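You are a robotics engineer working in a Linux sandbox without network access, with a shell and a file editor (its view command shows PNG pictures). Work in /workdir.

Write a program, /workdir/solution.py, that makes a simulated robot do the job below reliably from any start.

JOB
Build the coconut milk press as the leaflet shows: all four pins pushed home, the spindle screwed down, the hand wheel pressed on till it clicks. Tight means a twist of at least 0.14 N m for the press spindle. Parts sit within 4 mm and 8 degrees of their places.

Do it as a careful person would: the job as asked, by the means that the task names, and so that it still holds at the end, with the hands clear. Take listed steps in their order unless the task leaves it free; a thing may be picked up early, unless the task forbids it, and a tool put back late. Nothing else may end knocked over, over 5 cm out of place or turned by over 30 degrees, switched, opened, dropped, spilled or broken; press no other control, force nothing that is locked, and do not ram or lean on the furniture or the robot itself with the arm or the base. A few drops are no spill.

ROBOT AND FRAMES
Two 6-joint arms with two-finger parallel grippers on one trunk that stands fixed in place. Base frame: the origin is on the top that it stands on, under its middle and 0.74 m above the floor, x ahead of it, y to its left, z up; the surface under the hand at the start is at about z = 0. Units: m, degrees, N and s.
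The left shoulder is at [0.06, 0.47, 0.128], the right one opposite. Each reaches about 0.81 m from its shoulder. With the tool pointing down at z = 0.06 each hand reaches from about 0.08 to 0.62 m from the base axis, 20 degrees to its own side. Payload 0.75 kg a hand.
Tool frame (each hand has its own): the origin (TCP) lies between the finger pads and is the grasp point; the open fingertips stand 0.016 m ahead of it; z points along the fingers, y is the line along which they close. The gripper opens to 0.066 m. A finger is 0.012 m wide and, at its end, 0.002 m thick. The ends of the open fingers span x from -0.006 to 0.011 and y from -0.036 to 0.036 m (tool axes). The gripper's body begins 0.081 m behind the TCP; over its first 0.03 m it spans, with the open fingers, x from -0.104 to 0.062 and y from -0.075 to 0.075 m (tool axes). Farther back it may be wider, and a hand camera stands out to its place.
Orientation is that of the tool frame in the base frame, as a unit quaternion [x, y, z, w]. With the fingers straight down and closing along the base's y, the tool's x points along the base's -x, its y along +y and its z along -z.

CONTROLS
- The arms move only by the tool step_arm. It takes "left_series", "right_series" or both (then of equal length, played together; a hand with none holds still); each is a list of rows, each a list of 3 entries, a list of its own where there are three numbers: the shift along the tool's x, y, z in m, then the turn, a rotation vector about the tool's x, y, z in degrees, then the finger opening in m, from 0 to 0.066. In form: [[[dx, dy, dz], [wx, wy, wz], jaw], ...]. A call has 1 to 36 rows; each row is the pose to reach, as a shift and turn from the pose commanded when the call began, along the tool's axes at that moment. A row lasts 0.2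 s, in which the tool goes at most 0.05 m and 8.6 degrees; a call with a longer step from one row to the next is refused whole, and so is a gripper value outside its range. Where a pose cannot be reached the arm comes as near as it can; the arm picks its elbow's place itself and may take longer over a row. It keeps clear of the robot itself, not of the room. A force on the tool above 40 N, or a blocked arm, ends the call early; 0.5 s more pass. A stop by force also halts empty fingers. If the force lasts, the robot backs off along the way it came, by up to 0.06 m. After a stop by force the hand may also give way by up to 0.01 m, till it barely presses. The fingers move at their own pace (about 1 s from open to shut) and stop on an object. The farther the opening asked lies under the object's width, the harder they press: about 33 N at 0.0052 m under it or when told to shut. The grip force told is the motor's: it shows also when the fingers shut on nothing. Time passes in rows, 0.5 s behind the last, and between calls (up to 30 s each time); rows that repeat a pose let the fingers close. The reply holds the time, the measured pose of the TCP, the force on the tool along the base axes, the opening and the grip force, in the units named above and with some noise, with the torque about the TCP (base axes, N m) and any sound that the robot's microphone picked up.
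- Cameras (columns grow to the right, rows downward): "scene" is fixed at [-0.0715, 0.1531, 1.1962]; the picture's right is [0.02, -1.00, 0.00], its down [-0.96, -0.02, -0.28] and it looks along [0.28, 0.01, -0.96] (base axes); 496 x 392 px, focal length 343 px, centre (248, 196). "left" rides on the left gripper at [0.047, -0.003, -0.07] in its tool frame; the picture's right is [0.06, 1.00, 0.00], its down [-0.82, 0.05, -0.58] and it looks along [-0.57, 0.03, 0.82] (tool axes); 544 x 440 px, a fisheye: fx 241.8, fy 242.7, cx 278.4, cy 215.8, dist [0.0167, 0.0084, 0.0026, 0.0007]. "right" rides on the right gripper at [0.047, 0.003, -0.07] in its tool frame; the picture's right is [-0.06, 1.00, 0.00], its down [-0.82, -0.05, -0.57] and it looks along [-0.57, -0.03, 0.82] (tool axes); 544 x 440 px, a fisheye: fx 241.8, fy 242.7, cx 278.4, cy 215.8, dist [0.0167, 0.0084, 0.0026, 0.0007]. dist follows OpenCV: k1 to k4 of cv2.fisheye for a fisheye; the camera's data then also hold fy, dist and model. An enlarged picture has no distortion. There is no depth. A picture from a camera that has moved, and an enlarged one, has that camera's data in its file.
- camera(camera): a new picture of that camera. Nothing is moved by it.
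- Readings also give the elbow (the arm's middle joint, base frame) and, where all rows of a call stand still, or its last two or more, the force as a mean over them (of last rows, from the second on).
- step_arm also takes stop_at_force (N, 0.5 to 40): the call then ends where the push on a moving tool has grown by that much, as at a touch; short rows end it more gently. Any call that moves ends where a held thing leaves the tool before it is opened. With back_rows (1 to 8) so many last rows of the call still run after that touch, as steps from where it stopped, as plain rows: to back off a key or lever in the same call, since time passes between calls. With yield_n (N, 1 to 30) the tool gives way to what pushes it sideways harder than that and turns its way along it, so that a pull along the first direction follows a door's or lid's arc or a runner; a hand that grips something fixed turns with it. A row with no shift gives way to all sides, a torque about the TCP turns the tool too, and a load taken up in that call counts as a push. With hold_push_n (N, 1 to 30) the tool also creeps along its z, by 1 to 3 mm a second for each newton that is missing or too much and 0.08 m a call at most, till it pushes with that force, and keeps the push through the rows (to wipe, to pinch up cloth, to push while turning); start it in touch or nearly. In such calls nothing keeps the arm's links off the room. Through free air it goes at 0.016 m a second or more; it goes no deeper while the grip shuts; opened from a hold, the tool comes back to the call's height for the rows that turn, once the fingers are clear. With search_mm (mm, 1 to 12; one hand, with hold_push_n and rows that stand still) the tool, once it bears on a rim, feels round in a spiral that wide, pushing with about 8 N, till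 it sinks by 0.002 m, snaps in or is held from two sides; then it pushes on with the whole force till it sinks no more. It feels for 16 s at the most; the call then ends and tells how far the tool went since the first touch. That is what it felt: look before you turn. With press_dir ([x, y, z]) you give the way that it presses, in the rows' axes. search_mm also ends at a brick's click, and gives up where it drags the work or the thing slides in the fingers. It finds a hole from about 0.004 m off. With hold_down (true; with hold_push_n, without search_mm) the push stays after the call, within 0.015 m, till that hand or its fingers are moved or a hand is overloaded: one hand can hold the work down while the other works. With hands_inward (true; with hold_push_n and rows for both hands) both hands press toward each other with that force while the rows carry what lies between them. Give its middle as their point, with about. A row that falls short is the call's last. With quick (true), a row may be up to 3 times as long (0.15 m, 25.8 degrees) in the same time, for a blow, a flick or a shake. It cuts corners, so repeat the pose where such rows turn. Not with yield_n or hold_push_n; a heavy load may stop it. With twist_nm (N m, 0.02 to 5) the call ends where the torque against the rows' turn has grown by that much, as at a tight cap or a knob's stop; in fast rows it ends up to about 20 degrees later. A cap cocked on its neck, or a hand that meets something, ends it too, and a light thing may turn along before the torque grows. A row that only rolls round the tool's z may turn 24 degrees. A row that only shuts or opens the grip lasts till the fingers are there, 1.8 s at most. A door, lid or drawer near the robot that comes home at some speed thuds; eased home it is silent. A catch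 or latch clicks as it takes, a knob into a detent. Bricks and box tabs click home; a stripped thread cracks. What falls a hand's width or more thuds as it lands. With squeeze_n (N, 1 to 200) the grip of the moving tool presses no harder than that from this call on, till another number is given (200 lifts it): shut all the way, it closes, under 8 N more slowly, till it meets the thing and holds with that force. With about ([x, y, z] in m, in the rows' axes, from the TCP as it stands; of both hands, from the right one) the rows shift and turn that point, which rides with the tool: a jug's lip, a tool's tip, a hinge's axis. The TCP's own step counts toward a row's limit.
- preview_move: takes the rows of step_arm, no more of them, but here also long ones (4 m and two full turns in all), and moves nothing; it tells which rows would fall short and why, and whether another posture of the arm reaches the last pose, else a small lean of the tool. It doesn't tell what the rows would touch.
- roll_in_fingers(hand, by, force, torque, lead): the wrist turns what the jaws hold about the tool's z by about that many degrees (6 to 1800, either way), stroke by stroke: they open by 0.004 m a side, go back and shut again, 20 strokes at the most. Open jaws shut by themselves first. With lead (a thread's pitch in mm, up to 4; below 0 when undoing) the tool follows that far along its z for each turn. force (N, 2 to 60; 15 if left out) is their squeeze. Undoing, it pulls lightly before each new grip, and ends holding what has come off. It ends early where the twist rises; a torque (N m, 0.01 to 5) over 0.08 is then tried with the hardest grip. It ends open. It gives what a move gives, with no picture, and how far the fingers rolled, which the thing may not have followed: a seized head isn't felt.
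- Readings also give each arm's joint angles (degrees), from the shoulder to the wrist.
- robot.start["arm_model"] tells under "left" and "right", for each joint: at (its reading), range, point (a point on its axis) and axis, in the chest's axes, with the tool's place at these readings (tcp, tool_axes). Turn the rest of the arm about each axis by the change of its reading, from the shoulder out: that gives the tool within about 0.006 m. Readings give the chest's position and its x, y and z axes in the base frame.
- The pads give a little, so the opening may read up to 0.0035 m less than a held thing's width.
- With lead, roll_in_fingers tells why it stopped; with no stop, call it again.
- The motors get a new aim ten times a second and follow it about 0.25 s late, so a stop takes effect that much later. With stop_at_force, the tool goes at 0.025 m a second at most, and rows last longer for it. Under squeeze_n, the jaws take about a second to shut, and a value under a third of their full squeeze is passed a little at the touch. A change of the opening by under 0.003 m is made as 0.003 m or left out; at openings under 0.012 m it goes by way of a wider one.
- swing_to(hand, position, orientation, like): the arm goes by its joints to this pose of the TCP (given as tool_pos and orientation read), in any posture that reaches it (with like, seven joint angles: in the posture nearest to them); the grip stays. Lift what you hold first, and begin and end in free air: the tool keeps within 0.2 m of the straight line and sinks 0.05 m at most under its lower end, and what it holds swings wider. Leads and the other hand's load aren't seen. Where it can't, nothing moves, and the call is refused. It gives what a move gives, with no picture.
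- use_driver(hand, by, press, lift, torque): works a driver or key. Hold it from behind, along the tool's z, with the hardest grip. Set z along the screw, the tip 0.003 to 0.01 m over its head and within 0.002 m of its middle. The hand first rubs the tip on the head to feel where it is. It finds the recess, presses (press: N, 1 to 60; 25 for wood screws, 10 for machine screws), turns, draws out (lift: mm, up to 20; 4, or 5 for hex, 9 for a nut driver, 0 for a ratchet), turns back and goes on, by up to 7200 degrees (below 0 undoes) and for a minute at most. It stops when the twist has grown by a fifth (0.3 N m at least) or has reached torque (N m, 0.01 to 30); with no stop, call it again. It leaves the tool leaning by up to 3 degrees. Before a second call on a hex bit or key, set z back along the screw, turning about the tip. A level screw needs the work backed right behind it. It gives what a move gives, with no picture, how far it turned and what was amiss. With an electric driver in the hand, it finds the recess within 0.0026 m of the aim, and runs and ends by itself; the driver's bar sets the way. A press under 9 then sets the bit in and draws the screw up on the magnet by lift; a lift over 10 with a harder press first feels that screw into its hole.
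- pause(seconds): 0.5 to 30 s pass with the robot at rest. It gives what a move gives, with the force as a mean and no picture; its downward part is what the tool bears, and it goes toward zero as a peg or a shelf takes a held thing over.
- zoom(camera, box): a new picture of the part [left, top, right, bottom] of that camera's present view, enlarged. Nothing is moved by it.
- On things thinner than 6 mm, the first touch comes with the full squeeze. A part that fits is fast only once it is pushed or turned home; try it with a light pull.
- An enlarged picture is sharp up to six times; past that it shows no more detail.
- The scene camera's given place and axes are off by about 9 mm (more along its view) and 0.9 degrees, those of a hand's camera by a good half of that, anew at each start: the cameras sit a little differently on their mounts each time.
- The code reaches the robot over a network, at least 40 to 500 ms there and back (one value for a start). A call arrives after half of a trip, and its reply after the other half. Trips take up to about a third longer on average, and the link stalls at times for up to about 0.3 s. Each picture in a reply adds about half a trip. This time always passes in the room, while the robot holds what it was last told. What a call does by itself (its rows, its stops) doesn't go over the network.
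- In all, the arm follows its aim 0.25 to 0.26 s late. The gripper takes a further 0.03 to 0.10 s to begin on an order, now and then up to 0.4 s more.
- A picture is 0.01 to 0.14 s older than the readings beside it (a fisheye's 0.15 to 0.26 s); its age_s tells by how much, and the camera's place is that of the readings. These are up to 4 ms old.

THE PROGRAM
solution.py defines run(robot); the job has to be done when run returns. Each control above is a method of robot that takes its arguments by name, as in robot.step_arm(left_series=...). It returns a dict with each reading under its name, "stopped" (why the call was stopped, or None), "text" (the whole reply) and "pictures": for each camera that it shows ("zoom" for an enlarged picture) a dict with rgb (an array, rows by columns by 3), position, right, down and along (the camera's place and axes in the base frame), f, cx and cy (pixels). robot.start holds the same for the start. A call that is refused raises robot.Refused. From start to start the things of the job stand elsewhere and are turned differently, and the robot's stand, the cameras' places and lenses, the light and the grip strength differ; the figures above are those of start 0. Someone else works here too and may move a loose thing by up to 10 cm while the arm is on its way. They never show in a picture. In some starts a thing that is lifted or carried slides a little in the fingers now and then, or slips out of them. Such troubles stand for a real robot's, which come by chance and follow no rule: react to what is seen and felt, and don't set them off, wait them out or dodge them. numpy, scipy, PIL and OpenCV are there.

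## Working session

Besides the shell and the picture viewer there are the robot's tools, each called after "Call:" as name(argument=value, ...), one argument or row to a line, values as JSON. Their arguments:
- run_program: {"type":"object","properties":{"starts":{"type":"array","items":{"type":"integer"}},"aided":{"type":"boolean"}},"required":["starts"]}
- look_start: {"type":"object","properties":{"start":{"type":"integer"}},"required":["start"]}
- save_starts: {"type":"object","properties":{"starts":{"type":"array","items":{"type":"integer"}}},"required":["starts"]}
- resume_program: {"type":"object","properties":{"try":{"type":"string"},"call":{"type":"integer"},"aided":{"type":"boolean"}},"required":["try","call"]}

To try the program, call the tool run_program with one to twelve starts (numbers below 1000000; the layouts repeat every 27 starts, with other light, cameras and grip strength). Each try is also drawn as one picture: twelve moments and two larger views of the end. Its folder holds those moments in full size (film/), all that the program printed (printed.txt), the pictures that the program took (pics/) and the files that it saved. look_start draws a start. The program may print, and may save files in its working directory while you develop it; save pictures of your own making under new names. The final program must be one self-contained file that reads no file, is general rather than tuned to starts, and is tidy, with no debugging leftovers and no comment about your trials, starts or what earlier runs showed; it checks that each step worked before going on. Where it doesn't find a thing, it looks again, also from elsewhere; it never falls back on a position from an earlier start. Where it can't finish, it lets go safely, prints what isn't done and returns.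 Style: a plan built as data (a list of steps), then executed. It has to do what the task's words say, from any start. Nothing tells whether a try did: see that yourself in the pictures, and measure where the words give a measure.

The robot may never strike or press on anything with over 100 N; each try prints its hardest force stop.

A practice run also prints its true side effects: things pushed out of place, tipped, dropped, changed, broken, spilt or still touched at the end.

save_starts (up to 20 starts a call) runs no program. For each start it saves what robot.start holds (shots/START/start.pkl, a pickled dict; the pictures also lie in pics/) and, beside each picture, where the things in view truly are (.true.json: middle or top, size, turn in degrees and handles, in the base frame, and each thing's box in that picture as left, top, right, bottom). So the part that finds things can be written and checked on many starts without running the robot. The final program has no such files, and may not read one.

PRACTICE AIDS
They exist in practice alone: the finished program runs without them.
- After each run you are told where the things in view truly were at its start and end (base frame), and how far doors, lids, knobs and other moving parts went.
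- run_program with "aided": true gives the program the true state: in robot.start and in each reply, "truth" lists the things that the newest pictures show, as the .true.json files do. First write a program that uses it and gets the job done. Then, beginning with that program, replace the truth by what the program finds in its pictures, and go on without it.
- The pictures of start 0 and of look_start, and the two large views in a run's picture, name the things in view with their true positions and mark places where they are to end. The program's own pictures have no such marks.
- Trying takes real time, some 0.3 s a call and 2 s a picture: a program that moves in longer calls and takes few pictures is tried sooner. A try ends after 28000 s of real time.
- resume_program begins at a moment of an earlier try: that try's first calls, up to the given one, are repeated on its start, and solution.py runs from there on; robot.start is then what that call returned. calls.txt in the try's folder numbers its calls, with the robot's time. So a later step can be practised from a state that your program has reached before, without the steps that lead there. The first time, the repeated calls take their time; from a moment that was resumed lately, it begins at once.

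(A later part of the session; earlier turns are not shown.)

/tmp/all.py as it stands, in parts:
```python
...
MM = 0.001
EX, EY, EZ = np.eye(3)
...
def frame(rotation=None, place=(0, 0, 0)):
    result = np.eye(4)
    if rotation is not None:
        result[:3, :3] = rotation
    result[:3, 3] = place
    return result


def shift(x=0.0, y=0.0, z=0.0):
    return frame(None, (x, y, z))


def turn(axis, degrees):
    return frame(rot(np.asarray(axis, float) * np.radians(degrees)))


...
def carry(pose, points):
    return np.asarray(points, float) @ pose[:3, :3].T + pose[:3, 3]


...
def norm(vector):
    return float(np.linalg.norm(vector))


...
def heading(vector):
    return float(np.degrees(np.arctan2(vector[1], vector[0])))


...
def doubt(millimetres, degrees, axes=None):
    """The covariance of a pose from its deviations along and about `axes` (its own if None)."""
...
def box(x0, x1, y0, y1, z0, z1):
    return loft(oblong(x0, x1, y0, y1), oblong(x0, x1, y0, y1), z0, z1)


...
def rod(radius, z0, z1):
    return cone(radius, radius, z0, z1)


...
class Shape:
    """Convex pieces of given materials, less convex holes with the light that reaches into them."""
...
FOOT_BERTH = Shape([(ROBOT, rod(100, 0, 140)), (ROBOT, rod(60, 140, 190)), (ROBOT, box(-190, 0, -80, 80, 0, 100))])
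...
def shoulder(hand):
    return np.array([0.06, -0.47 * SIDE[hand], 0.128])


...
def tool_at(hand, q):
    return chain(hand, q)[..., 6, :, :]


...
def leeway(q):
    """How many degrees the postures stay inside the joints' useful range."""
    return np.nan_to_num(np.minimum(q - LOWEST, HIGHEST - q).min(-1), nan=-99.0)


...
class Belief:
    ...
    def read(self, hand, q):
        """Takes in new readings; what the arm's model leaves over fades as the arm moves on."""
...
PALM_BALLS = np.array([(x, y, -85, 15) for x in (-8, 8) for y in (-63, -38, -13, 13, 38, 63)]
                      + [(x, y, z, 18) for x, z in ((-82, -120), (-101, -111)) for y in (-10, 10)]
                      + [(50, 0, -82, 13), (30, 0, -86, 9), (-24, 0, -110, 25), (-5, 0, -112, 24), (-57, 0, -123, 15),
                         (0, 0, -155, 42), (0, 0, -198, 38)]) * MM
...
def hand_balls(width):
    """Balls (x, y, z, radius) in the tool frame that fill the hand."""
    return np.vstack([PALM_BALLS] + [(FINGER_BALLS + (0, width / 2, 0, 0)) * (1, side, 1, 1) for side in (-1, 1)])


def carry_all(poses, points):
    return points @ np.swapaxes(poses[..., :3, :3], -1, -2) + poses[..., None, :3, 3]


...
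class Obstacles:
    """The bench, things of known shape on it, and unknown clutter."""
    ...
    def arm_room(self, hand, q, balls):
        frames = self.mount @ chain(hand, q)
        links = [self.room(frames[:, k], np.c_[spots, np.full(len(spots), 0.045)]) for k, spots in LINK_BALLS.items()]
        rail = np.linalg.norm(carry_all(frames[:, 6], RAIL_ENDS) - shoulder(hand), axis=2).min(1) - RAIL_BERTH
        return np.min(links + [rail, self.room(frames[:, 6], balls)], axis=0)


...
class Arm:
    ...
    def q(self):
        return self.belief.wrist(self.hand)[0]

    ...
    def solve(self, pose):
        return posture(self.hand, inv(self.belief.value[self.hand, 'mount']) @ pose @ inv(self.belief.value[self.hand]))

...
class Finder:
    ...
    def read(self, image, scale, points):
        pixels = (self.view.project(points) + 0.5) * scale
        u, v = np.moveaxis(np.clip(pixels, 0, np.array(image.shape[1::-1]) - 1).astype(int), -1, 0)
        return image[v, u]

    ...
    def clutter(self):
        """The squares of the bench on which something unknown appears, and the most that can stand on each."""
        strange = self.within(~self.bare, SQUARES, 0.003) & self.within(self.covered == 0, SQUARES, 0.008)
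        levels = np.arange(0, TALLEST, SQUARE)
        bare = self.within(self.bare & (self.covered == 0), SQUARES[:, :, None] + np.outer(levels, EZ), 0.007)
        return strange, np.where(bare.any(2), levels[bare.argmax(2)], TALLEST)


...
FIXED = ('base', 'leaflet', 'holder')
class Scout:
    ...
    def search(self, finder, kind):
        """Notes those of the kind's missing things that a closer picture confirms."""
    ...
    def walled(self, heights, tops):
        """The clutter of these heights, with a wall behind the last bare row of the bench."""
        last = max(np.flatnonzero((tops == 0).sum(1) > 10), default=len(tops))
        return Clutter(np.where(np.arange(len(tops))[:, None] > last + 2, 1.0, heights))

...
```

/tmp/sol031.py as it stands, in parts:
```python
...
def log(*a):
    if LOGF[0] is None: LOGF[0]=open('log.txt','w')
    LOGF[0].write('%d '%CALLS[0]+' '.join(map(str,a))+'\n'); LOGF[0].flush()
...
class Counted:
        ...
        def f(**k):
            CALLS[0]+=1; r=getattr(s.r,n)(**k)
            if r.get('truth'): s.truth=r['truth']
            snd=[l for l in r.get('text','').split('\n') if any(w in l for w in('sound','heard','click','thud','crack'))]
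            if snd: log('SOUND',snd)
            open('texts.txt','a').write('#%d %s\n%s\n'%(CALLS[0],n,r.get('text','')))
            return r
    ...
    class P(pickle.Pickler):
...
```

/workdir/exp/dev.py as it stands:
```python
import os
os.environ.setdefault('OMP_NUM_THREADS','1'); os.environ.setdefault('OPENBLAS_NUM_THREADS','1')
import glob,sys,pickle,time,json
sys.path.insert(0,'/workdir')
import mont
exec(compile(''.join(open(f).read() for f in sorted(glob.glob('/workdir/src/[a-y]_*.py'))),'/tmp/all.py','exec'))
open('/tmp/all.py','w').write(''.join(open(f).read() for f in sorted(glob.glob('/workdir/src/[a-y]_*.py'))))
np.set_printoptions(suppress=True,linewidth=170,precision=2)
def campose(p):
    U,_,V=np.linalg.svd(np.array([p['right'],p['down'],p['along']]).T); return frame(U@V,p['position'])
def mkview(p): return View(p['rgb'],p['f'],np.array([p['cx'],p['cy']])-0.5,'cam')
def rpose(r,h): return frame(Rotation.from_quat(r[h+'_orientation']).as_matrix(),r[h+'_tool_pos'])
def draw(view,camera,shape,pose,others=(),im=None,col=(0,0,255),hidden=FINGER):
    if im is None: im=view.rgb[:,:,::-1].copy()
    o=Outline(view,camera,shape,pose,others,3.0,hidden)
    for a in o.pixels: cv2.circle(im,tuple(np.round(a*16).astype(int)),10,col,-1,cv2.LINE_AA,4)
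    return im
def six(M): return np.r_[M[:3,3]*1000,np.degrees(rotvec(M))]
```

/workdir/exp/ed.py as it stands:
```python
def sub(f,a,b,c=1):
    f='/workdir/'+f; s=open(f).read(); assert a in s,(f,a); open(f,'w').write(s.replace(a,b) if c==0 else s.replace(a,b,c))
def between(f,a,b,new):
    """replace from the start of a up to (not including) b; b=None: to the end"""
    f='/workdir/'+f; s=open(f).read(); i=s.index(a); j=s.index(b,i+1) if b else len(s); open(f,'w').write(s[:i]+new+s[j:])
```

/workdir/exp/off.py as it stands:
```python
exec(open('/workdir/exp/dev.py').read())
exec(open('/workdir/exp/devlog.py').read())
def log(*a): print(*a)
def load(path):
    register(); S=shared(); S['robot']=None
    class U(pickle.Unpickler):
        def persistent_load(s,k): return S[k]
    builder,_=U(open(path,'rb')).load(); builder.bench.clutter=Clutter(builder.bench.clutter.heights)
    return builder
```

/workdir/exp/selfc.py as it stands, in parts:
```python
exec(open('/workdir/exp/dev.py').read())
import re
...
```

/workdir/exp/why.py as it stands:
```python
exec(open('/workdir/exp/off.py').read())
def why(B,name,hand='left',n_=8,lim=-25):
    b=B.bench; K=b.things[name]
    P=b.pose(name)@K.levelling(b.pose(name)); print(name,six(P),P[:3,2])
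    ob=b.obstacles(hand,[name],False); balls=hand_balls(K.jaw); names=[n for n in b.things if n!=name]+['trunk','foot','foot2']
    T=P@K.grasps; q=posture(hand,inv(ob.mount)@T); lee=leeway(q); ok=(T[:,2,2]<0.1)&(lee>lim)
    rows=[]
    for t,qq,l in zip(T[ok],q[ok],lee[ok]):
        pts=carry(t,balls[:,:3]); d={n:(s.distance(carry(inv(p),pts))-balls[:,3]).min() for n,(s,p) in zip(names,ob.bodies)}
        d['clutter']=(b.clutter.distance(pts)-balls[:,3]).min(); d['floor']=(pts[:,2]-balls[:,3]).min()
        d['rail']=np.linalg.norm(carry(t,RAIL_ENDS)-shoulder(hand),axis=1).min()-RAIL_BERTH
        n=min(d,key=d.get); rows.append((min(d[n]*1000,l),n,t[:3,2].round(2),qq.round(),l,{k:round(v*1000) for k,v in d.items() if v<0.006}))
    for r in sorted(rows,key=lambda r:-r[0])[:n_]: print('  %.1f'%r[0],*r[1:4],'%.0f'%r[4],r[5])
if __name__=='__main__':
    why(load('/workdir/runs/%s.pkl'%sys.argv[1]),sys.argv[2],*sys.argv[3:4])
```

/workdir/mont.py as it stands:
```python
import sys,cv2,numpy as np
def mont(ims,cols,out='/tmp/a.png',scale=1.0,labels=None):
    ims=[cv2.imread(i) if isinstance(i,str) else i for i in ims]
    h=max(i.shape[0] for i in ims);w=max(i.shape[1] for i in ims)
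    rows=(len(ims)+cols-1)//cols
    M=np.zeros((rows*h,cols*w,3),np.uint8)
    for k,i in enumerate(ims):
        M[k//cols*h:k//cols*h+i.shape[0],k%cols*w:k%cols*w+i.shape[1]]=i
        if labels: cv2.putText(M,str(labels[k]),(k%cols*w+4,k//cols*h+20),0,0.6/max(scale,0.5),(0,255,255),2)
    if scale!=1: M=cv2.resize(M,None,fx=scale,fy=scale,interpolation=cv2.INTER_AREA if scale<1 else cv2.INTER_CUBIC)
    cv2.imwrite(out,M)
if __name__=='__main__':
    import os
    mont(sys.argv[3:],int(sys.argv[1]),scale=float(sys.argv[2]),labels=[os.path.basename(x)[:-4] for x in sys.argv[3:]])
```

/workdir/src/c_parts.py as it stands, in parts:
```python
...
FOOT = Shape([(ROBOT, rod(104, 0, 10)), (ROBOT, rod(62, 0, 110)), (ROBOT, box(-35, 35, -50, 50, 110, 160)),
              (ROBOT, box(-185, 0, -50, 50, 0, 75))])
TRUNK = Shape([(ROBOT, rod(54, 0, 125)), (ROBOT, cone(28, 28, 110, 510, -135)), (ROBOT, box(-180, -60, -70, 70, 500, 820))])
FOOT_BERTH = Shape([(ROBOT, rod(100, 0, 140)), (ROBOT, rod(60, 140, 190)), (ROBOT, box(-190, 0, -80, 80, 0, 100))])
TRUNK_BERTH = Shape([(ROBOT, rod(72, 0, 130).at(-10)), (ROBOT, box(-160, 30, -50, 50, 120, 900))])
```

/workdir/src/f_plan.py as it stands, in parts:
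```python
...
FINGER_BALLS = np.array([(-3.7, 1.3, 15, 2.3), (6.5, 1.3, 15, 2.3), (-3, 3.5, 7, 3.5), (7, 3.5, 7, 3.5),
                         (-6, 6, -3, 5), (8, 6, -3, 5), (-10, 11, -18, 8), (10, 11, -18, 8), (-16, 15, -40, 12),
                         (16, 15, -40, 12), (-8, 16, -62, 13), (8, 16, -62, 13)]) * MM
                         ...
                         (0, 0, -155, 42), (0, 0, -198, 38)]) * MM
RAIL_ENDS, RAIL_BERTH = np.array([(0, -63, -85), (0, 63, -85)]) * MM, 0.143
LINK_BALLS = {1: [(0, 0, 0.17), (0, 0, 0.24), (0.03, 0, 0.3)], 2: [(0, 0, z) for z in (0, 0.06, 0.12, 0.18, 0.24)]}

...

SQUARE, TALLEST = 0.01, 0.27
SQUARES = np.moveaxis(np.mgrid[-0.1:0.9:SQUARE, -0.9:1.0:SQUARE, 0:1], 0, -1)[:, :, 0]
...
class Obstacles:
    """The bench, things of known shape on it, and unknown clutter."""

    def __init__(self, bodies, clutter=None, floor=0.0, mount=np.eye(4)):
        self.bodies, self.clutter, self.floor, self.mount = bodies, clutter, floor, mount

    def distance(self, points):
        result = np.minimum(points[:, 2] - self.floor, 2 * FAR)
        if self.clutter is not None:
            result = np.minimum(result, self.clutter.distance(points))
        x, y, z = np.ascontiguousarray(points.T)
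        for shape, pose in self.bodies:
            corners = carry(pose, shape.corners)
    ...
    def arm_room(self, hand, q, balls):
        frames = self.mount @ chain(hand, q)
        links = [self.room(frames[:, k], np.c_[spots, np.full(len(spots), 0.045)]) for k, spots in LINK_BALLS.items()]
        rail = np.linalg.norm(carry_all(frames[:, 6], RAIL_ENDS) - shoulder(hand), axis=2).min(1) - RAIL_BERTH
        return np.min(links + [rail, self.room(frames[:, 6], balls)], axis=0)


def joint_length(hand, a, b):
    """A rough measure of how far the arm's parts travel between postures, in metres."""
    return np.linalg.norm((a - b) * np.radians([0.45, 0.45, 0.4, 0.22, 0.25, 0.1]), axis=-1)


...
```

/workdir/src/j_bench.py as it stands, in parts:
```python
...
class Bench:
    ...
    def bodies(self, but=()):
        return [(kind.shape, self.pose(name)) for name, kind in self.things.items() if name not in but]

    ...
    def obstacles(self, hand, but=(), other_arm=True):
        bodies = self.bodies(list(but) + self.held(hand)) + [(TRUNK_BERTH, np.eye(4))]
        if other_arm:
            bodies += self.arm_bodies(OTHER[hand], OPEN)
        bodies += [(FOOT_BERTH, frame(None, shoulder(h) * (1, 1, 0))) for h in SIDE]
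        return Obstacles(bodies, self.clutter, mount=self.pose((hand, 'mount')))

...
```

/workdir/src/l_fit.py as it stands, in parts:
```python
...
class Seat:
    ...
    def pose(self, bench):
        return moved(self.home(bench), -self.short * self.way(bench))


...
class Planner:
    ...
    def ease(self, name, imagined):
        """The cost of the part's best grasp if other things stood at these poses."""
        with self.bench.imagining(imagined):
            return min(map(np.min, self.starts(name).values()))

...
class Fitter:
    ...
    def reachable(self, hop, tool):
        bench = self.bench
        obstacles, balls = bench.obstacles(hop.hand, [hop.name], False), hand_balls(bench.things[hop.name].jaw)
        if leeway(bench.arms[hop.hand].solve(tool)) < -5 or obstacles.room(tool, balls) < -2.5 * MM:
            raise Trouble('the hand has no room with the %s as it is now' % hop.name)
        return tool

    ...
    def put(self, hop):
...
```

```bash
cd /workdir; cat > /tmp/t.py <<'EOF'
exec(open('/workdir/exp/dev.py').read())
from scipy.optimize import minimize,differential_evolution
D=pickle.load(open('/workdir/runs/032_start14/pv.pkl','rb'))
D=[d for d in D if 'at its end' not in d[3]]
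T=np.array([d[0] for d in D]); Q=np.array([d[1] for d in D]); bad=np.array(['meet' in d[3] for d in D])
B=hand_balls(0.04); P=(carry_all(T,B[:,:3])-shoulder('left')*(1,1,0))*1000; rad=B[:,3]*1000
def report(f,name):
    o=np.argsort(f); err=np.cumsum(~bad[o])+(bad.sum()-np.cumsum(bad[o])); k=err.argmin()
    print(name,'thr %.1f errors %d; max bad %.1f p99 %.1f; min ok %.1f'%(f[o][k],err[k],f[bad].max(),np.percentile(f[bad],99),f[~bad].min()), 'ok kept above p99.5: %d of %d'%((f[~bad]>np.percentile(f[bad],99.5)).sum(),(~bad).sum()))
report(np.array([d[2] for d in D])*1000,'FOOT')
ob=Obstacles([(FOOT_BERTH,frame(None,shoulder('left')*(1,1,0)))],floor=-1)
cur=ob.arm_room('left',Q,B)*1000; report(cur,'current'); print('current accepts',(cur>1.5).sum(),'bad among',(bad&(cur>1.5)).sum())
r=np.hypot(P[...,0],P[...,1])
for z0,z1 in ((0,60),(0,100),(0,128),(0,160),(60,128),(100,128),(128,128)):
    d=np.hypot(r,P[...,2]-np.clip(P[...,2],z0,z1))-rad; report(d.min(1),'caps %d %d'%(z0,z1))
d=np.hypot(r,P[...,2]-np.clip(P[...,2],0,128))-rad; i=d.argmin(1); f=d.min(1)
for k in np.unique(i):
    m=i==k
    if m.sum()>8: print(k,(B[k]*1000).round(),m.sum(),'bad',bad[m].sum(),'max bad %.0f'%f[m&bad].max() if (m&bad).any() else '', 'min ok %.0f'%f[m&~bad].min() if (m&~bad).any() else '')
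EOF
python3 /tmp/t.py
```

```text
FOOT thr 24.4 errors 296; max bad 47.6 p99 41.8; min ok -9.8 ok kept above p99.5: 177 of 753
current thr -20.0 errors 373; max bad 16.6 p99 7.1; min ok -82.5 ok kept above p99.5: 140 of 753
current accepts 270 bad among 28
caps 0 60 thr 105.5 errors 177; max bad 137.2 p99 113.6; min ok 73.6 ok kept above p99.5: 460 of 753
caps 0 100 thr 92.8 errors 304; max bad 136.1 p99 111.6; min ok 57.9 ok kept above p99.5: 261 of 753
caps 0 128 thr 89.1 errors 372; max bad 136.1 p99 111.6; min ok 43.2 ok kept above p99.5: 206 of 753
caps 0 160 thr 88.0 errors 429; max bad 136.1 p99 111.3; min ok 22.7 ok kept above p99.5: 203 of 753
caps 60 128 thr 89.1 errors 372; max bad 136.1 p99 112.3; min ok 43.2 ok kept above p99.5: 196 of 753
caps 100 128 thr 88.0 errors 376; max bad 137.8 p99 119.6; min ok 43.2 ok kept above p99.5: 148 of 753
caps 128 128 thr 91.1 errors 400; max bad 143.4 p99 127.0; min ok 43.2 ok kept above p99.5: 118 of 753
0 [ -8. -63. -85.  15.] 161 bad 94 max bad 103 min ok 52
5 [ -8.  63. -85.  15.] 133 bad 81 max bad 99 min ok 60
6 [  8. -63. -85.  15.] 218 bad 130 max bad 106 min ok 44
11 [  8.  63. -85.  15.] 283 bad 173 max bad 106 min ok 50
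14 [-101.  -10. -111.   18.] 41 bad 17 max bad 104 min ok 43
15 [-101.   10. -111.   18.] 28 bad 10 max bad 94 min ok 57
16 [ 50.   0. -82.  13.] 302 bad 133 max bad 114 min ok 49
21 [   0.    0. -155.   42.] 14 bad 14 max bad 91 
23 [ -4. -21.  15.   2.] 22 bad 4 max bad 105 min ok 96
24 [  7. -21.  15.   2.] 42 bad 12 max bad 111 min ok 96
29 [-10. -31. -18.   8.] 9 bad 2 max bad 106 min ok 85
30 [ 10. -31. -18.   8.] 10 bad 1 max bad 95 min ok 85
31 [-16. -35. -40.  12.] 20 bad 3 max bad 136 min ok 76
32 [ 16. -35. -40.  12.] 48 bad 21 max bad 115 min ok 71
35 [-4. 21. 15.  2.] 14 bad 5 max bad 108 min ok 98
36 [ 7. 21. 15.  2.] 60 bad 13 max bad 113 min ok 95
43 [-16.  35. -40.  12.] 11 bad 2 max bad 93 min ok 72
44 [ 16.  35. -40.  12.] 50 bad 11 max bad 108 min ok 65
```

```bash
cd /workdir; cat >> /tmp/t.py <<'EOF'
print('-----')
bear=np.degrees(np.arctan2(P[...,1],P[...,0]))
def conedist(r,z,Ra,Rb,za,zb):
    # distance to a frustum in the (r,z) half plane
    a=np.array([Ra,za]); e=np.array([Rb-Ra,zb-za]); t=np.clip(((r-Ra)*e[0]+(z-za)*e[1])/(e@e),0,1)
    side=np.hypot(r-Ra-t*e[0],z-za-t*e[1]); top=np.hypot(np.maximum(r-Rb,0),z-zb); bot=np.hypot(np.maximum(r-Ra,0),z-za)
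    d=np.minimum(side,np.minimum(top,bot)); inside=(z>za)&(z<zb)&(r<Ra+(Rb-Ra)*(z-za)/(zb-za))
    return np.where(inside,-d,d)
fing=np.arange(len(B))>=len(PALM_BALLS)
def feat(x):
    z=P[...,2]
    d=np.minimum(conedist(r,z,x[0],x[1],-50,x[2]),conedist(r,z,x[3],x[3],0,x[4]))-rad
    return (d+x[5]*fing+x[6]*(np.arange(len(B))==16)).min(1)
def loss(x):
    f=feat(x); return np.logaddexp(0,np.where(bad,f,-f)/2.0).mean()
res=differential_evolution(loss,[(90,220),(30,120),(30,130),(20,90),(100,220),(-15,15),(-20,15)],seed=1,maxiter=60,popsize=10,tol=1e-3)
print(res.x,res.fun); f=feat(res.x); report(f,'fit')
for lo,hi in ((-115,-85),(-70,-40),(-25,5)):
    b=np.degrees(np.arctan2(T[:,1,3]-0.47,T[:,0,3]-0.06)); m=(b>lo-7)&(b<hi+7); print(lo,hi,'max bad %.0f min ok %.0f'%(f[m&bad].max(),f[m&~bad].min()))
for k in np.argsort(-np.where(bad,f,-99))[:8]: print('%.0f'%f[k],Q[k].round(),(T[k][:3,3]*1000-(60,470,0)).round(),D[k][3][60:130])
EOF
python3 /tmp/t.py | sed -n '/-----/,$p'
```

```text
-----
[105.4  108.47  84.09  58.94 140.08  -2.77  -1.17] 0.16270423523732513
fit thr 0.6 errors 101; max bad 25.0 p99 4.9; min ok -9.6 ok kept above p99.5: 570 of 753
-115 -85 max bad 25 min ok -5
-70 -40 max bad 8 min ok -10
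-25 5 max bad 5 min ok -8
25 [143.   7. 140. -27.  75. -89.] [ -61. -157.   31.]  the robot's body; short by 0.021 m and 0.0 degrees; no clear posture 
9 [158. -10. 153. -37.  76.  73.] [ -41. -142.   61.]  the robot's body; short by 0.006 m and 0.0 degrees; no clear posture 
8 [ 32. -15. 144.   6.  75.   5.] [105. -89.  63.]  the robot's body; short by 0.003 m and 0.0 degrees; another posture o
8 [131. -56. 158. -39.  87. -43.] [  56. -124.  127.]  the robot's body; short by 0.009 m and 0.0 degrees; no clear posture 
6 [116. -48. 158. -40.  90. -67.] [ 97. -96. 126.]  the robot's body; short by 0.012 m and 0.0 degrees; no clear posture 
6 [ 46. -21. 154.   0.  46. 123.] [ 115. -121.   23.]  the robot's body; short by 0.005 m and 0.0 degrees; no clear posture 
5 [ 38. -23. 155. -22.  49. 102.] [162. -53.  34.]  the robot's body; short by 0.005 m and 0.0 degrees; no clear posture 
5 [-17. -11. 155.  37.  61. -93.] [152. -64.  32.]  the robot's body; short by 0.004 m and 0.0 degrees; no clear posture 
```

```bash
cd /workdir; cat > /tmp/e1.py <<'EOF'
exec(open('/workdir/exp/ed.py').read())
F='src/f_plan.py'
sub(F,"RAIL_ENDS, RAIL_BERTH = np.array([(0, -63, -85), (0, 63, -85)]) * MM, 0.143\n","FOOT_STEPS = np.array([(111, 88), (63, 144)]) * MM\n")
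sub(F,'''SQUARE, TALLEST =''','''def foot_room(hand, q, balls):
    """How far the hand, at these joint readings, is from the stepped zone round its arm's foot that the robot bars."""
    balls = balls[:len(PALM_BALLS) + 2 * len(FINGER_BALLS)]
    points = carry_all(tool_at(hand, q), balls[:, :3])
    beyond = np.stack([np.linalg.norm(points[..., :2] - shoulder(hand)[:2], axis=-1), points[..., 2]], -1)[..., None, :] - FOOT_STEPS
    return ((np.linalg.norm(np.maximum(beyond, 0), axis=-1) + np.minimum(beyond.max(-1), 0)).min(-1) - balls[:, 3]).min(-1)


SQUARE, TALLEST =''')
sub(F,'''    """The bench, things of known shape on it, and unknown clutter."""

    def __init__(self, bodies, clutter=None, floor=0.0, mount=np.eye(4)):
        self.bodies, self.clutter, self.floor, self.mount = bodies, clutter, floor, mount''','''    """The bench, things of known shape on it, and unknown clutter; for an arm with this mount and these joint errors."""

    def __init__(self, bodies, clutter=None, floor=0.0, mount=np.eye(4), errors=0.0):
        self.bodies, self.clutter, self.floor, self.mount, self.errors = bodies, clutter, floor, mount, errors''')
between(F,"        rail = np.linalg.norm(carry_all","\n\ndef joint_length","        return np.min(links + [foot_room(hand, q - self.errors, balls), self.room(frames[:, 6], balls)], axis=0)\n")
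sub('src/c_parts.py',"FOOT_BERTH = Shape([(ROBOT, rod(100, 0, 140)), (ROBOT, rod(60, 140, 190)), (ROBOT, box(-190, 0, -80, 80, 0, 100))])","FOOT_BERTH = Shape([(ROBOT, rod(104, 0, 10)), (ROBOT, rod(66, 0, 150)), (ROBOT, rod(60, 150, 190)),\n                    (ROBOT, box(-190, 0, -80, 80, 0, 100))])")
sub('src/j_bench.py',"mount=self.pose((hand, 'mount')))","mount=self.pose((hand, 'mount')), errors=self.belief.value[hand, 'offset'])")
F='src/l_fit.py'
sub(F,'''        if leeway(bench.arms[hop.hand].solve(tool)) < -5 or obstacles.room(tool, balls) < -2.5 * MM:''','''        q = bench.arms[hop.hand].solve(tool)
        if leeway(q) < -5 or obstacles.arm_room(hop.hand, q[None], balls)[0] < -2.5 * MM:''')
sub('exp/why.py',"np.linalg.norm(carry(t,RAIL_ENDS)-shoulder(hand),axis=1).min()-RAIL_BERTH","foot_room(hand,qq-ob.errors,balls)")
EOF
python3 /tmp/e1.py; cat > exp/stress.py <<'EOF'
exec(open('/workdir/exp/off.py').read())
B=load('/workdir/runs/031_start14/cp_0.pkl'); b=B.bench
rng=np.random.default_rng(0)
b.clutter=B.scout.walled(np.zeros(SQUARES.shape[:2]),B.scout.tops)
allthings=dict(b.things)
def zone(z):
    if z=='foot': a=np.radians(rng.uniform(-105,45)); r=rng.uniform(0.14,0.16); return 0.056+r*np.cos(a),0.47+r*np.sin(a)
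    if z=='trunk': a=np.radians(rng.uniform(-70,70)); r=rng.uniform(0.14,0.16); return r*np.cos(a),r*np.sin(a)
    if z=='base': return rng.uniform(0.18,0.55),rng.uniform(-0.14,0.31)
    if z=='far': return rng.uniform(0.58,0.68),rng.uniform(0.15,0.6)
for name in sys.argv[1].split(','):
    K=allthings[name]; b.things={n:allthings[n] for n in FIXED+(name,) if n in allthings}
    for z in sys.argv[2].split(','):
        out=[]
        while len(out)<int(sys.argv[3]):
            rest=K.rests[rng.integers(len(K.rests))]; P=shift(*zone(z))@turn(EZ,rng.uniform(0,360))@rest
            room=Obstacles(b.bodies([name])+[(FOOT,frame(None,(0.056,0.47,0))),(TRUNK,np.eye(4))],floor=-1).room(P,K.skin)
            if room<0.008 or (z=='base' and room>0.03): continue
            b.belief.put(name,P,doubt(1,1)); out.append((B.planner.ease(name,{}),room,P))
        e=np.array([o[0] for o in out]); print('%-9s %-5s med %.1f  >8: %d  inf: %d'%(name,z,np.median(e),(e>8).sum(),np.isinf(e).sum()),' '.join('(%.0f,%.0f z%.0f h%.0f r%.0f)'%(*(carry(P,K.shape.middle)*1000),heading(P[:3,2] if abs(P[2,2])<.9 else P[:3,1]),r*1000) for c,r,P in [o for o in out if np.isinf(o[0])][:3]))
EOF
python3 exp/why.py 031_start14/cp_12 spindle | head -4; (python3 exp/stress.py "spindle,upright 1,beam,wheel,pin 1" foot,trunk,base,far 40 > /tmp/p1.txt 2>&1 & python3 exp/stress.py "plunger,cup,pan,disc,sleeve" foot,trunk,base,far 40 > /tmp/p2.txt 2>&1; wait); cat /tmp/p1.txt /tmp/p2.txt
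```

```text
spindle [ 184.2  371.5    5.6  105.4   19.4 -124.4] [-0.9 -0.4  0.2]
  -1.8 floor [-0.1  0.5 -0.9] [ 66.  -1. 142.  -4.  68.  84.] 18 {'floor': -2, 'rail': -1}
  -1.9 floor [-0.1  0.5 -0.9] [ 66.  -1. 142.  -4.  68. -96.] 18 {'floor': -2, 'rail': 0}
  -2.2 floor [ 0.   0.5 -0.9] [ 75.  -1. 143. -10.  68. -86.] 17 {'floor': -2, 'rail': 1}
spindle   foot  med 2.8  >8: 13  inf: 11 (206,433 z13 h-164 r17) (185,526 z13 h-97 r12) (206,478 z13 h112 r26)
spindle   trunk med 1.0  >8: 0  inf: 0 
spindle   base  med 1.1  >8: 0  inf: 0 
spindle   far   med 2.4  >8: 4  inf: 4 (670,252 z13 h12 r120) (626,171 z13 h-69 r120) (664,152 z13 h-120 r57)
upright 1 foot  med 0.3  >8: 0  inf: 0 
upright 1 trunk med 1.6  >8: 0  inf: 0 
upright 1 base  med 1.4  >8: 1  inf: 0 
upright 1 far   med 2.0  >8: 4  inf: 4 (664,350 z15 h66 r120) (646,197 z13 h-134 r120) (671,154 z15 h36 r36)
beam      foot  med 4.1  >8: 9  inf: 8 (208,488 z16 h-88 r23) (185,540 z16 h-67 r17) (190,417 z16 h-118 r14)
beam      trunk med 0.9  >8: 0  inf: 0 
beam      base  med 0.8  >8: 0  inf: 0 
beam      far   med 1.9  >8: 6  inf: 4 (665,237 z16 h55 r120) (676,321 z16 h72 r120) (677,518 z16 h94 r120)
wheel     foot  med 1.0  >8: 0  inf: 0 
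wheel     trunk med 0.4  >8: 0  inf: 0 
wheel     base  med 0.4  >8: 0  inf: 0 
wheel     far   med 1.2  >8: 0  inf: 0 
pin 1     foot  med 3.9  >8: 11  inf: 3 (123,347 z7 h10 r23) (165,568 z7 h82 r10) (201,422 z7 h19 r16)
pin 1     trunk med 1.3  >8: 0  inf: 0 
pin 1     base  med 1.3  >8: 1  inf: 0 
pin 1     far   med 2.5  >8: 1  inf: 0 
plunger   foot  med 0.5  >8: 0  inf: 0 
plunger   trunk med 0.1  >8: 0  inf: 0 
plunger   base  med 0.2  >8: 0  inf: 0 
plunger   far   med 1.0  >8: 0  inf: 0 
cup       foot  med 1.0  >8: 0  inf: 0 
cup       trunk med 0.4  >8: 0  inf: 0 
cup       base  med 0.4  >8: 0  inf: 0 
cup       far   med 1.0  >8: 0  inf: 0 
pan       foot  med 0.9  >8: 0  inf: 0 
pan       trunk med 0.5  >8: 0  inf: 0 
pan       base  med 0.5  >8: 0  inf: 0 
pan       far   med 1.3  >8: 0  inf: 0 
disc      foot  med 0.8  >8: 0  inf: 0 
disc      trunk med 0.4  >8: 0  inf: 0 
disc      base  med 0.4  >8: 0  inf: 0 
disc      far   med 0.9  >8: 0  inf: 0 
sleeve    foot  med 0.4  >8: 0  inf: 0 
sleeve    trunk med 0.1  >8: 0  inf: 0 
sleeve    base  med 0.2  >8: 0  inf: 0 
sleeve    far   med 0.6  >8: 0  inf: 0 
```

```bash
cd /workdir; grep -E "rest|holder" runs/031_start6/log.txt | sed -E 's/ +/ /g' | cut -c1-110 | head -30; grep -h -E "GONE|is not where" runs/03[01]*/log.txt | awk '{$1="";print}' | sort | uniq -c; python3 - <<'EOF'
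import pickle,cv2,numpy as np,glob
f=sorted(glob.glob('/workdir/runs/031_start6/film/*')); print(f)
ims=[cv2.imread(x) for x in f]
print(ims[0].shape)
h,w=ims[0].shape[:2]
cv2.imwrite('/tmp/a.png',np.hstack([cv2.resize(ims[i][int(h*.15):int(h*.75),int(w*.08):int(w*.55)],None,fx=1.7*496/w,fy=1.7*496/w) for i in (6,7,8,11)]))
EOF
```

```text
52 find holder m1.10 q0.88 s0.68 t1.00 [418.5 403.7 -0.4]
52 find holder m0.88 q0.68 s0.60 t1.00 [418.5 403.8 -0.2]
52 find holder m0.51 q0.38 s0.51 t1.00 [ 250.2 -419.2 -0.9]
52 find holder m0.40 q0.32 s0.42 t1.00 [ 250.4 -460.7 -2.3]
53 see#31 scene holder q0.89 w443 s1.2 [ 0.6 -0.3 -1.2 -0.1 -0. 0. ] 
53 FOUND holder [418.8 403.6 -0.1 -0. -0. -0.2]
54 find rest m0.41 q0.36 s0.37 t0.82 [264.9 434.6 1.3]
54 find rest m0.57 q0.62 s0.36 t0.74 [196.8 411.8 1.2]
55 see#33 scene rest q0.44 w499 s2.6 [ 0. -0.5 -1.4 -0.1 0.2 -0. ] 
55 FOUND rest [196.7 411.5 1.6 -0. 0.2 18.5]
69 see#46 left rest q0.68 w359 s3.0 [-0.5 -0.1 -1.6 -0.2 0.3 -0.2] 
661 see#305 scene rest q0.57 w267 s1.0 [ 0.2 0. -0. 0. 0. -0. ] 
927 see#385 scene rest q0.60 w288 s2.6 [-0. 0.5 0. -0. 0. 0. ] 
      1  GONE upright 1
      1  TROUBLE the beam is not where it was
      2  TROUBLE the disc is not where it was
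      1  TROUBLE the pan is not where it was
      1  TROUBLE the pin 1 is not where it was
      1  TROUBLE the pin 2 is not where it was
      2  TROUBLE the pin 3 is not where it was
      4  TROUBLE the plunger is not where it was
      1  TROUBLE the upright 2 is not where it was
['/workdir/runs/031_start6/film/00_0s.png', '/workdir/runs/031_start6/film/01_69s.png', '/workdir/runs/031_start6/film/02_119s.png', '/workdir/runs/031_start6/film/03_216s.png', '/workdir/runs/031_start6/film/04_317s.png', '/workdir/runs/031_start6/film/05_493s.png', '/workdir/runs/031_start6/film/06_686s.png', '/workdir/runs/031_start6/film/07_993s.png', '/workdir/runs/031_start6/film/08_1165s.png', '/workdir/runs/031_start6/film/09_1433s.png', '/workdir/runs/031_start6/film/10_1682s.png', '/workdir/runs/031_start6/film/11_2082s.png']
(400, 640, 3)
```

View /tmp/a.png

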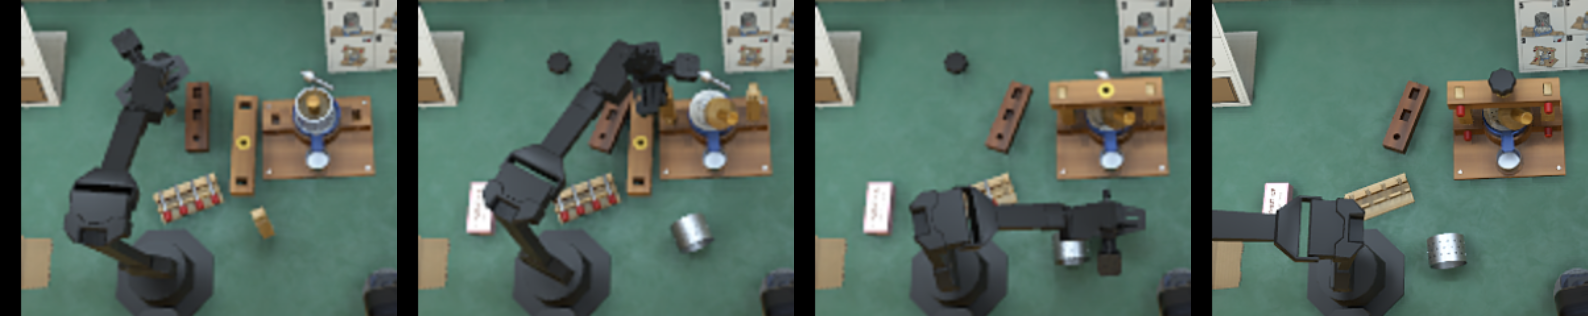

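```bash
cd /workdir; for f in runs/03[01]_start*/log.txt; do echo -n "$(echo $f | cut -d/ -f2): "; grep -E "offset pin" $f | sed -E 's/.*\[ *([^ ]+) .*/\1/' | awk '$1>-8{printf "%s ",$1}'; echo; done; python3 - <<'EOF'
import glob,re,numpy as np
R=[]
for f in glob.glob('/workdir/runs/03[01]_start*/log.txt'):
    last=None
    for l in open(f):
        m=re.search(r'see#\d+ \w+ (\w+).* q(\S+)',l)
        if m: last=m.groups()
        if 'in hand' in l:
            v=np.array(l.split('[')[1].split(']')[0].split(),float); R.append((last[0],float(last[1]),np.linalg.norm(v[:3]),np.linalg.norm(v[3:])))
for n in sorted({r[0] for r in R}):
    a=np.array([r[1:] for r in R if r[0]==n]); print(n,len(a),'q',np.percentile(a[:,0],[0,10,50]).round(2),'mm',np.sort(a[:,1])[-3:].round(1),'deg',np.sort(a[:,2])[-3:].round(1))
EOF
sed -n 1,198p src/d_vision.py | grep -n "def match" -A48
```

```text
030_start0: 1.3 1.3 1.3 1.3 -0. 0.8 -0.1 -0.5 
030_start10: -1.7 -1.7 -1.7 -1.7 -0.4 -0.5 -1.2 -1.2 
030_start11: -0.3 -0.3 -0.3 -0.3 -0.2 -1.5 -0.5 -0.4 -1.3 
030_start12: 
030_start2: -0.3 -0.4 -1.6 -0.6 0.7 
030_start3: 0.6 0.6 0.6 0.6 -0.1 -1.5 0.1 -1. 
030_start4: 
030_start5: 0.4 0.4 0.4 0.4 -0.1 -0.2 -0.2 -1.3 
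030_start6: -0.3 -0.4 -0.4 
030_start7: -0.6 -0.6 -0.6 -0.6 -0.2 -1.2 -0.4 -1.5 -0.3 
030_start8: -0.5 -0.5 -0.5 -0.5 0. 0. 0. 0. -0.1 -0.1 -2. -1.2 -1.7 -0.2 
030_start9: -0.2 -0.2 -0.2 -0.2 -0.1 -0.7 -1.8 -0.6 -1.1 
031_start0: -1. -0.7 -1.2 -1.2 
031_start12: -0.4 -0.9 -1.3 -0.3 
031_start13: -0.1 -0.8 -1.1 -2.2 -1.4 
031_start14: -0.1 -1.4 -1.4 -1.4 
031_start15: 0.1 -0.1 -0.3 -1.1 
031_start16: 0. -0.1 -0.3 -1.5 
031_start17: -0.4 -0.1 -2.7 -1.3 -1.9 -0.4 
031_start4: -0.4 -0.4 -2.1 -0.6 -1.5 0.4 
031_start6: -0.2 -0.1 -1.5 -0.5 -1.3 
031_start7: -0.4 -1. -0.2 -0.7 
beam 20 q [0.68 0.72 0.78] mm [1.9 3.7 5.3] deg [0.7 0.8 1. ]
cup 21 q [0.53 0.57 0.68] mm [1.5 1.7 1.8] deg [0.5 0.5 0.5]
disc 25 q [0.4  0.47 0.52] mm [1.7 1.8 2.8] deg [0.5 0.5 0.5]
pan 25 q [0.59 0.69 0.75] mm [6.7 6.7 6.7] deg [8.1 8.9 9.4]
pin 98 q [0.49 0.57 0.61] mm [2.1 2.3 2.4] deg [2.  2.3 2.4]
plunger 21 q [0.48 0.53 0.61] mm [1.5 1.7 1.8] deg [0.5 0.5 0.5]
sleeve 21 q [0.65 0.65 0.75] mm [4.5 4.6 4.9] deg [3.5 3.7 3.7]
spindle 18 q [0.33 0.37 0.38] mm [2.7 3.3 3.4] deg [2.  2.2 2.8]
upright 44 q [0.26 0.54 0.66] mm [2.5 4.8 5.3] deg [0.9 0.9 1.8]
wheel 16 q [0.66 0.67 0.7 ] mm [1.2 1.5 1.5] deg [0.5 0.5 0.6]
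160:def match(view, camera, shape, pose, cov, others=(), hidden=FINGER):
161-    """The pose near `pose` (covariance `cov`) at which the shape's edges fit the picture best."""
162-    root = np.linalg.cholesky(cov + 1e-14 * np.eye(6))
163-    whiten = np.linalg.inv(root)
164-    outline = Outline(view, camera, shape, pose, others, 5.0, hidden)
165-    if outline.weight.sum() < 12:
166-        return Match(pose)
167-    spread = np.percentile(np.linalg.norm(outline.jacobian() @ root, axis=1), 90)
168-    levels = [view]
169-    while spread > 14 and len(outline.pixels) > 110 and len(levels) < 4:
170-        levels.insert(0, levels[0].halved())
171-        outline, spread = Outline(levels[0], camera, shape, pose, others, 4.0, hidden), spread / 2
172-    evidence = Evidence(outline, root, int(np.clip(3 * spread + 2, 4, 45)))
173-    worth = 0.25 * min(outline.weight.sum(), 400)
174-    blur = float(np.clip(spread / 6, 1.3, 2.5))
175-    z = np.vstack([np.zeros(6), evidence.guesses(int(np.clip(40 * spread, 60, 400)))])
176-    z = z[np.argsort((z * z).sum(1) / 2 - worth * evidence.quality(z, 1.5 * blur))[:24]]
177-    z = evidence.polish(z, 0, (2 * blur, 1.5 * blur, blur, blur))[0]
178-    cost = (z * z).sum(1) / 2 - worth * evidence.quality(z, blur)
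179-    starts = []
180-    for k in np.argsort(cost):
181-        distinct = all(np.percentile(np.abs(evidence.jacobian @ (z[k] - s)), 85) > 2.5 for s in starts)
182-        if distinct and len(starts) < 3 and cost[k] < cost.min() + 0.12 * worth:
183-            starts.append(z[k])
184-    results = [Match(pose)]
185-    for start in starts:
186-        found = pose @ twist(root @ start)
187-        for level, reach in [(level, 6) for level in levels] + [(view, 3)]:
188-            blurs = (3, 2.5, 2, 1.5, 1.2) if reach > 3 else (1.5, 1.2, 1, 1)
189-            outline = Outline(level, camera, shape, found, others, 4.0, hidden)
190-            if outline.weight.sum() < 12:
191-                break
192-            evidence = Evidence(outline, root, reach)
193-            step, information = evidence.polish(np.zeros((1, 6)), whiten @ untwist(inv(found) @ pose), blurs)
194-            found = found @ twist(root @ step[0])
195-        else:
196-            results.append(Match(found, whiten.T @ information[0] @ whiten, float(evidence.quality(step)[0]),
197-                                 float(outline.weight.sum()), norm(whiten @ untwist(inv(pose) @ found))))
198-    return max(results, key=lambda m: worth * m.quality - m.surprise ** 2 / 2)
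```

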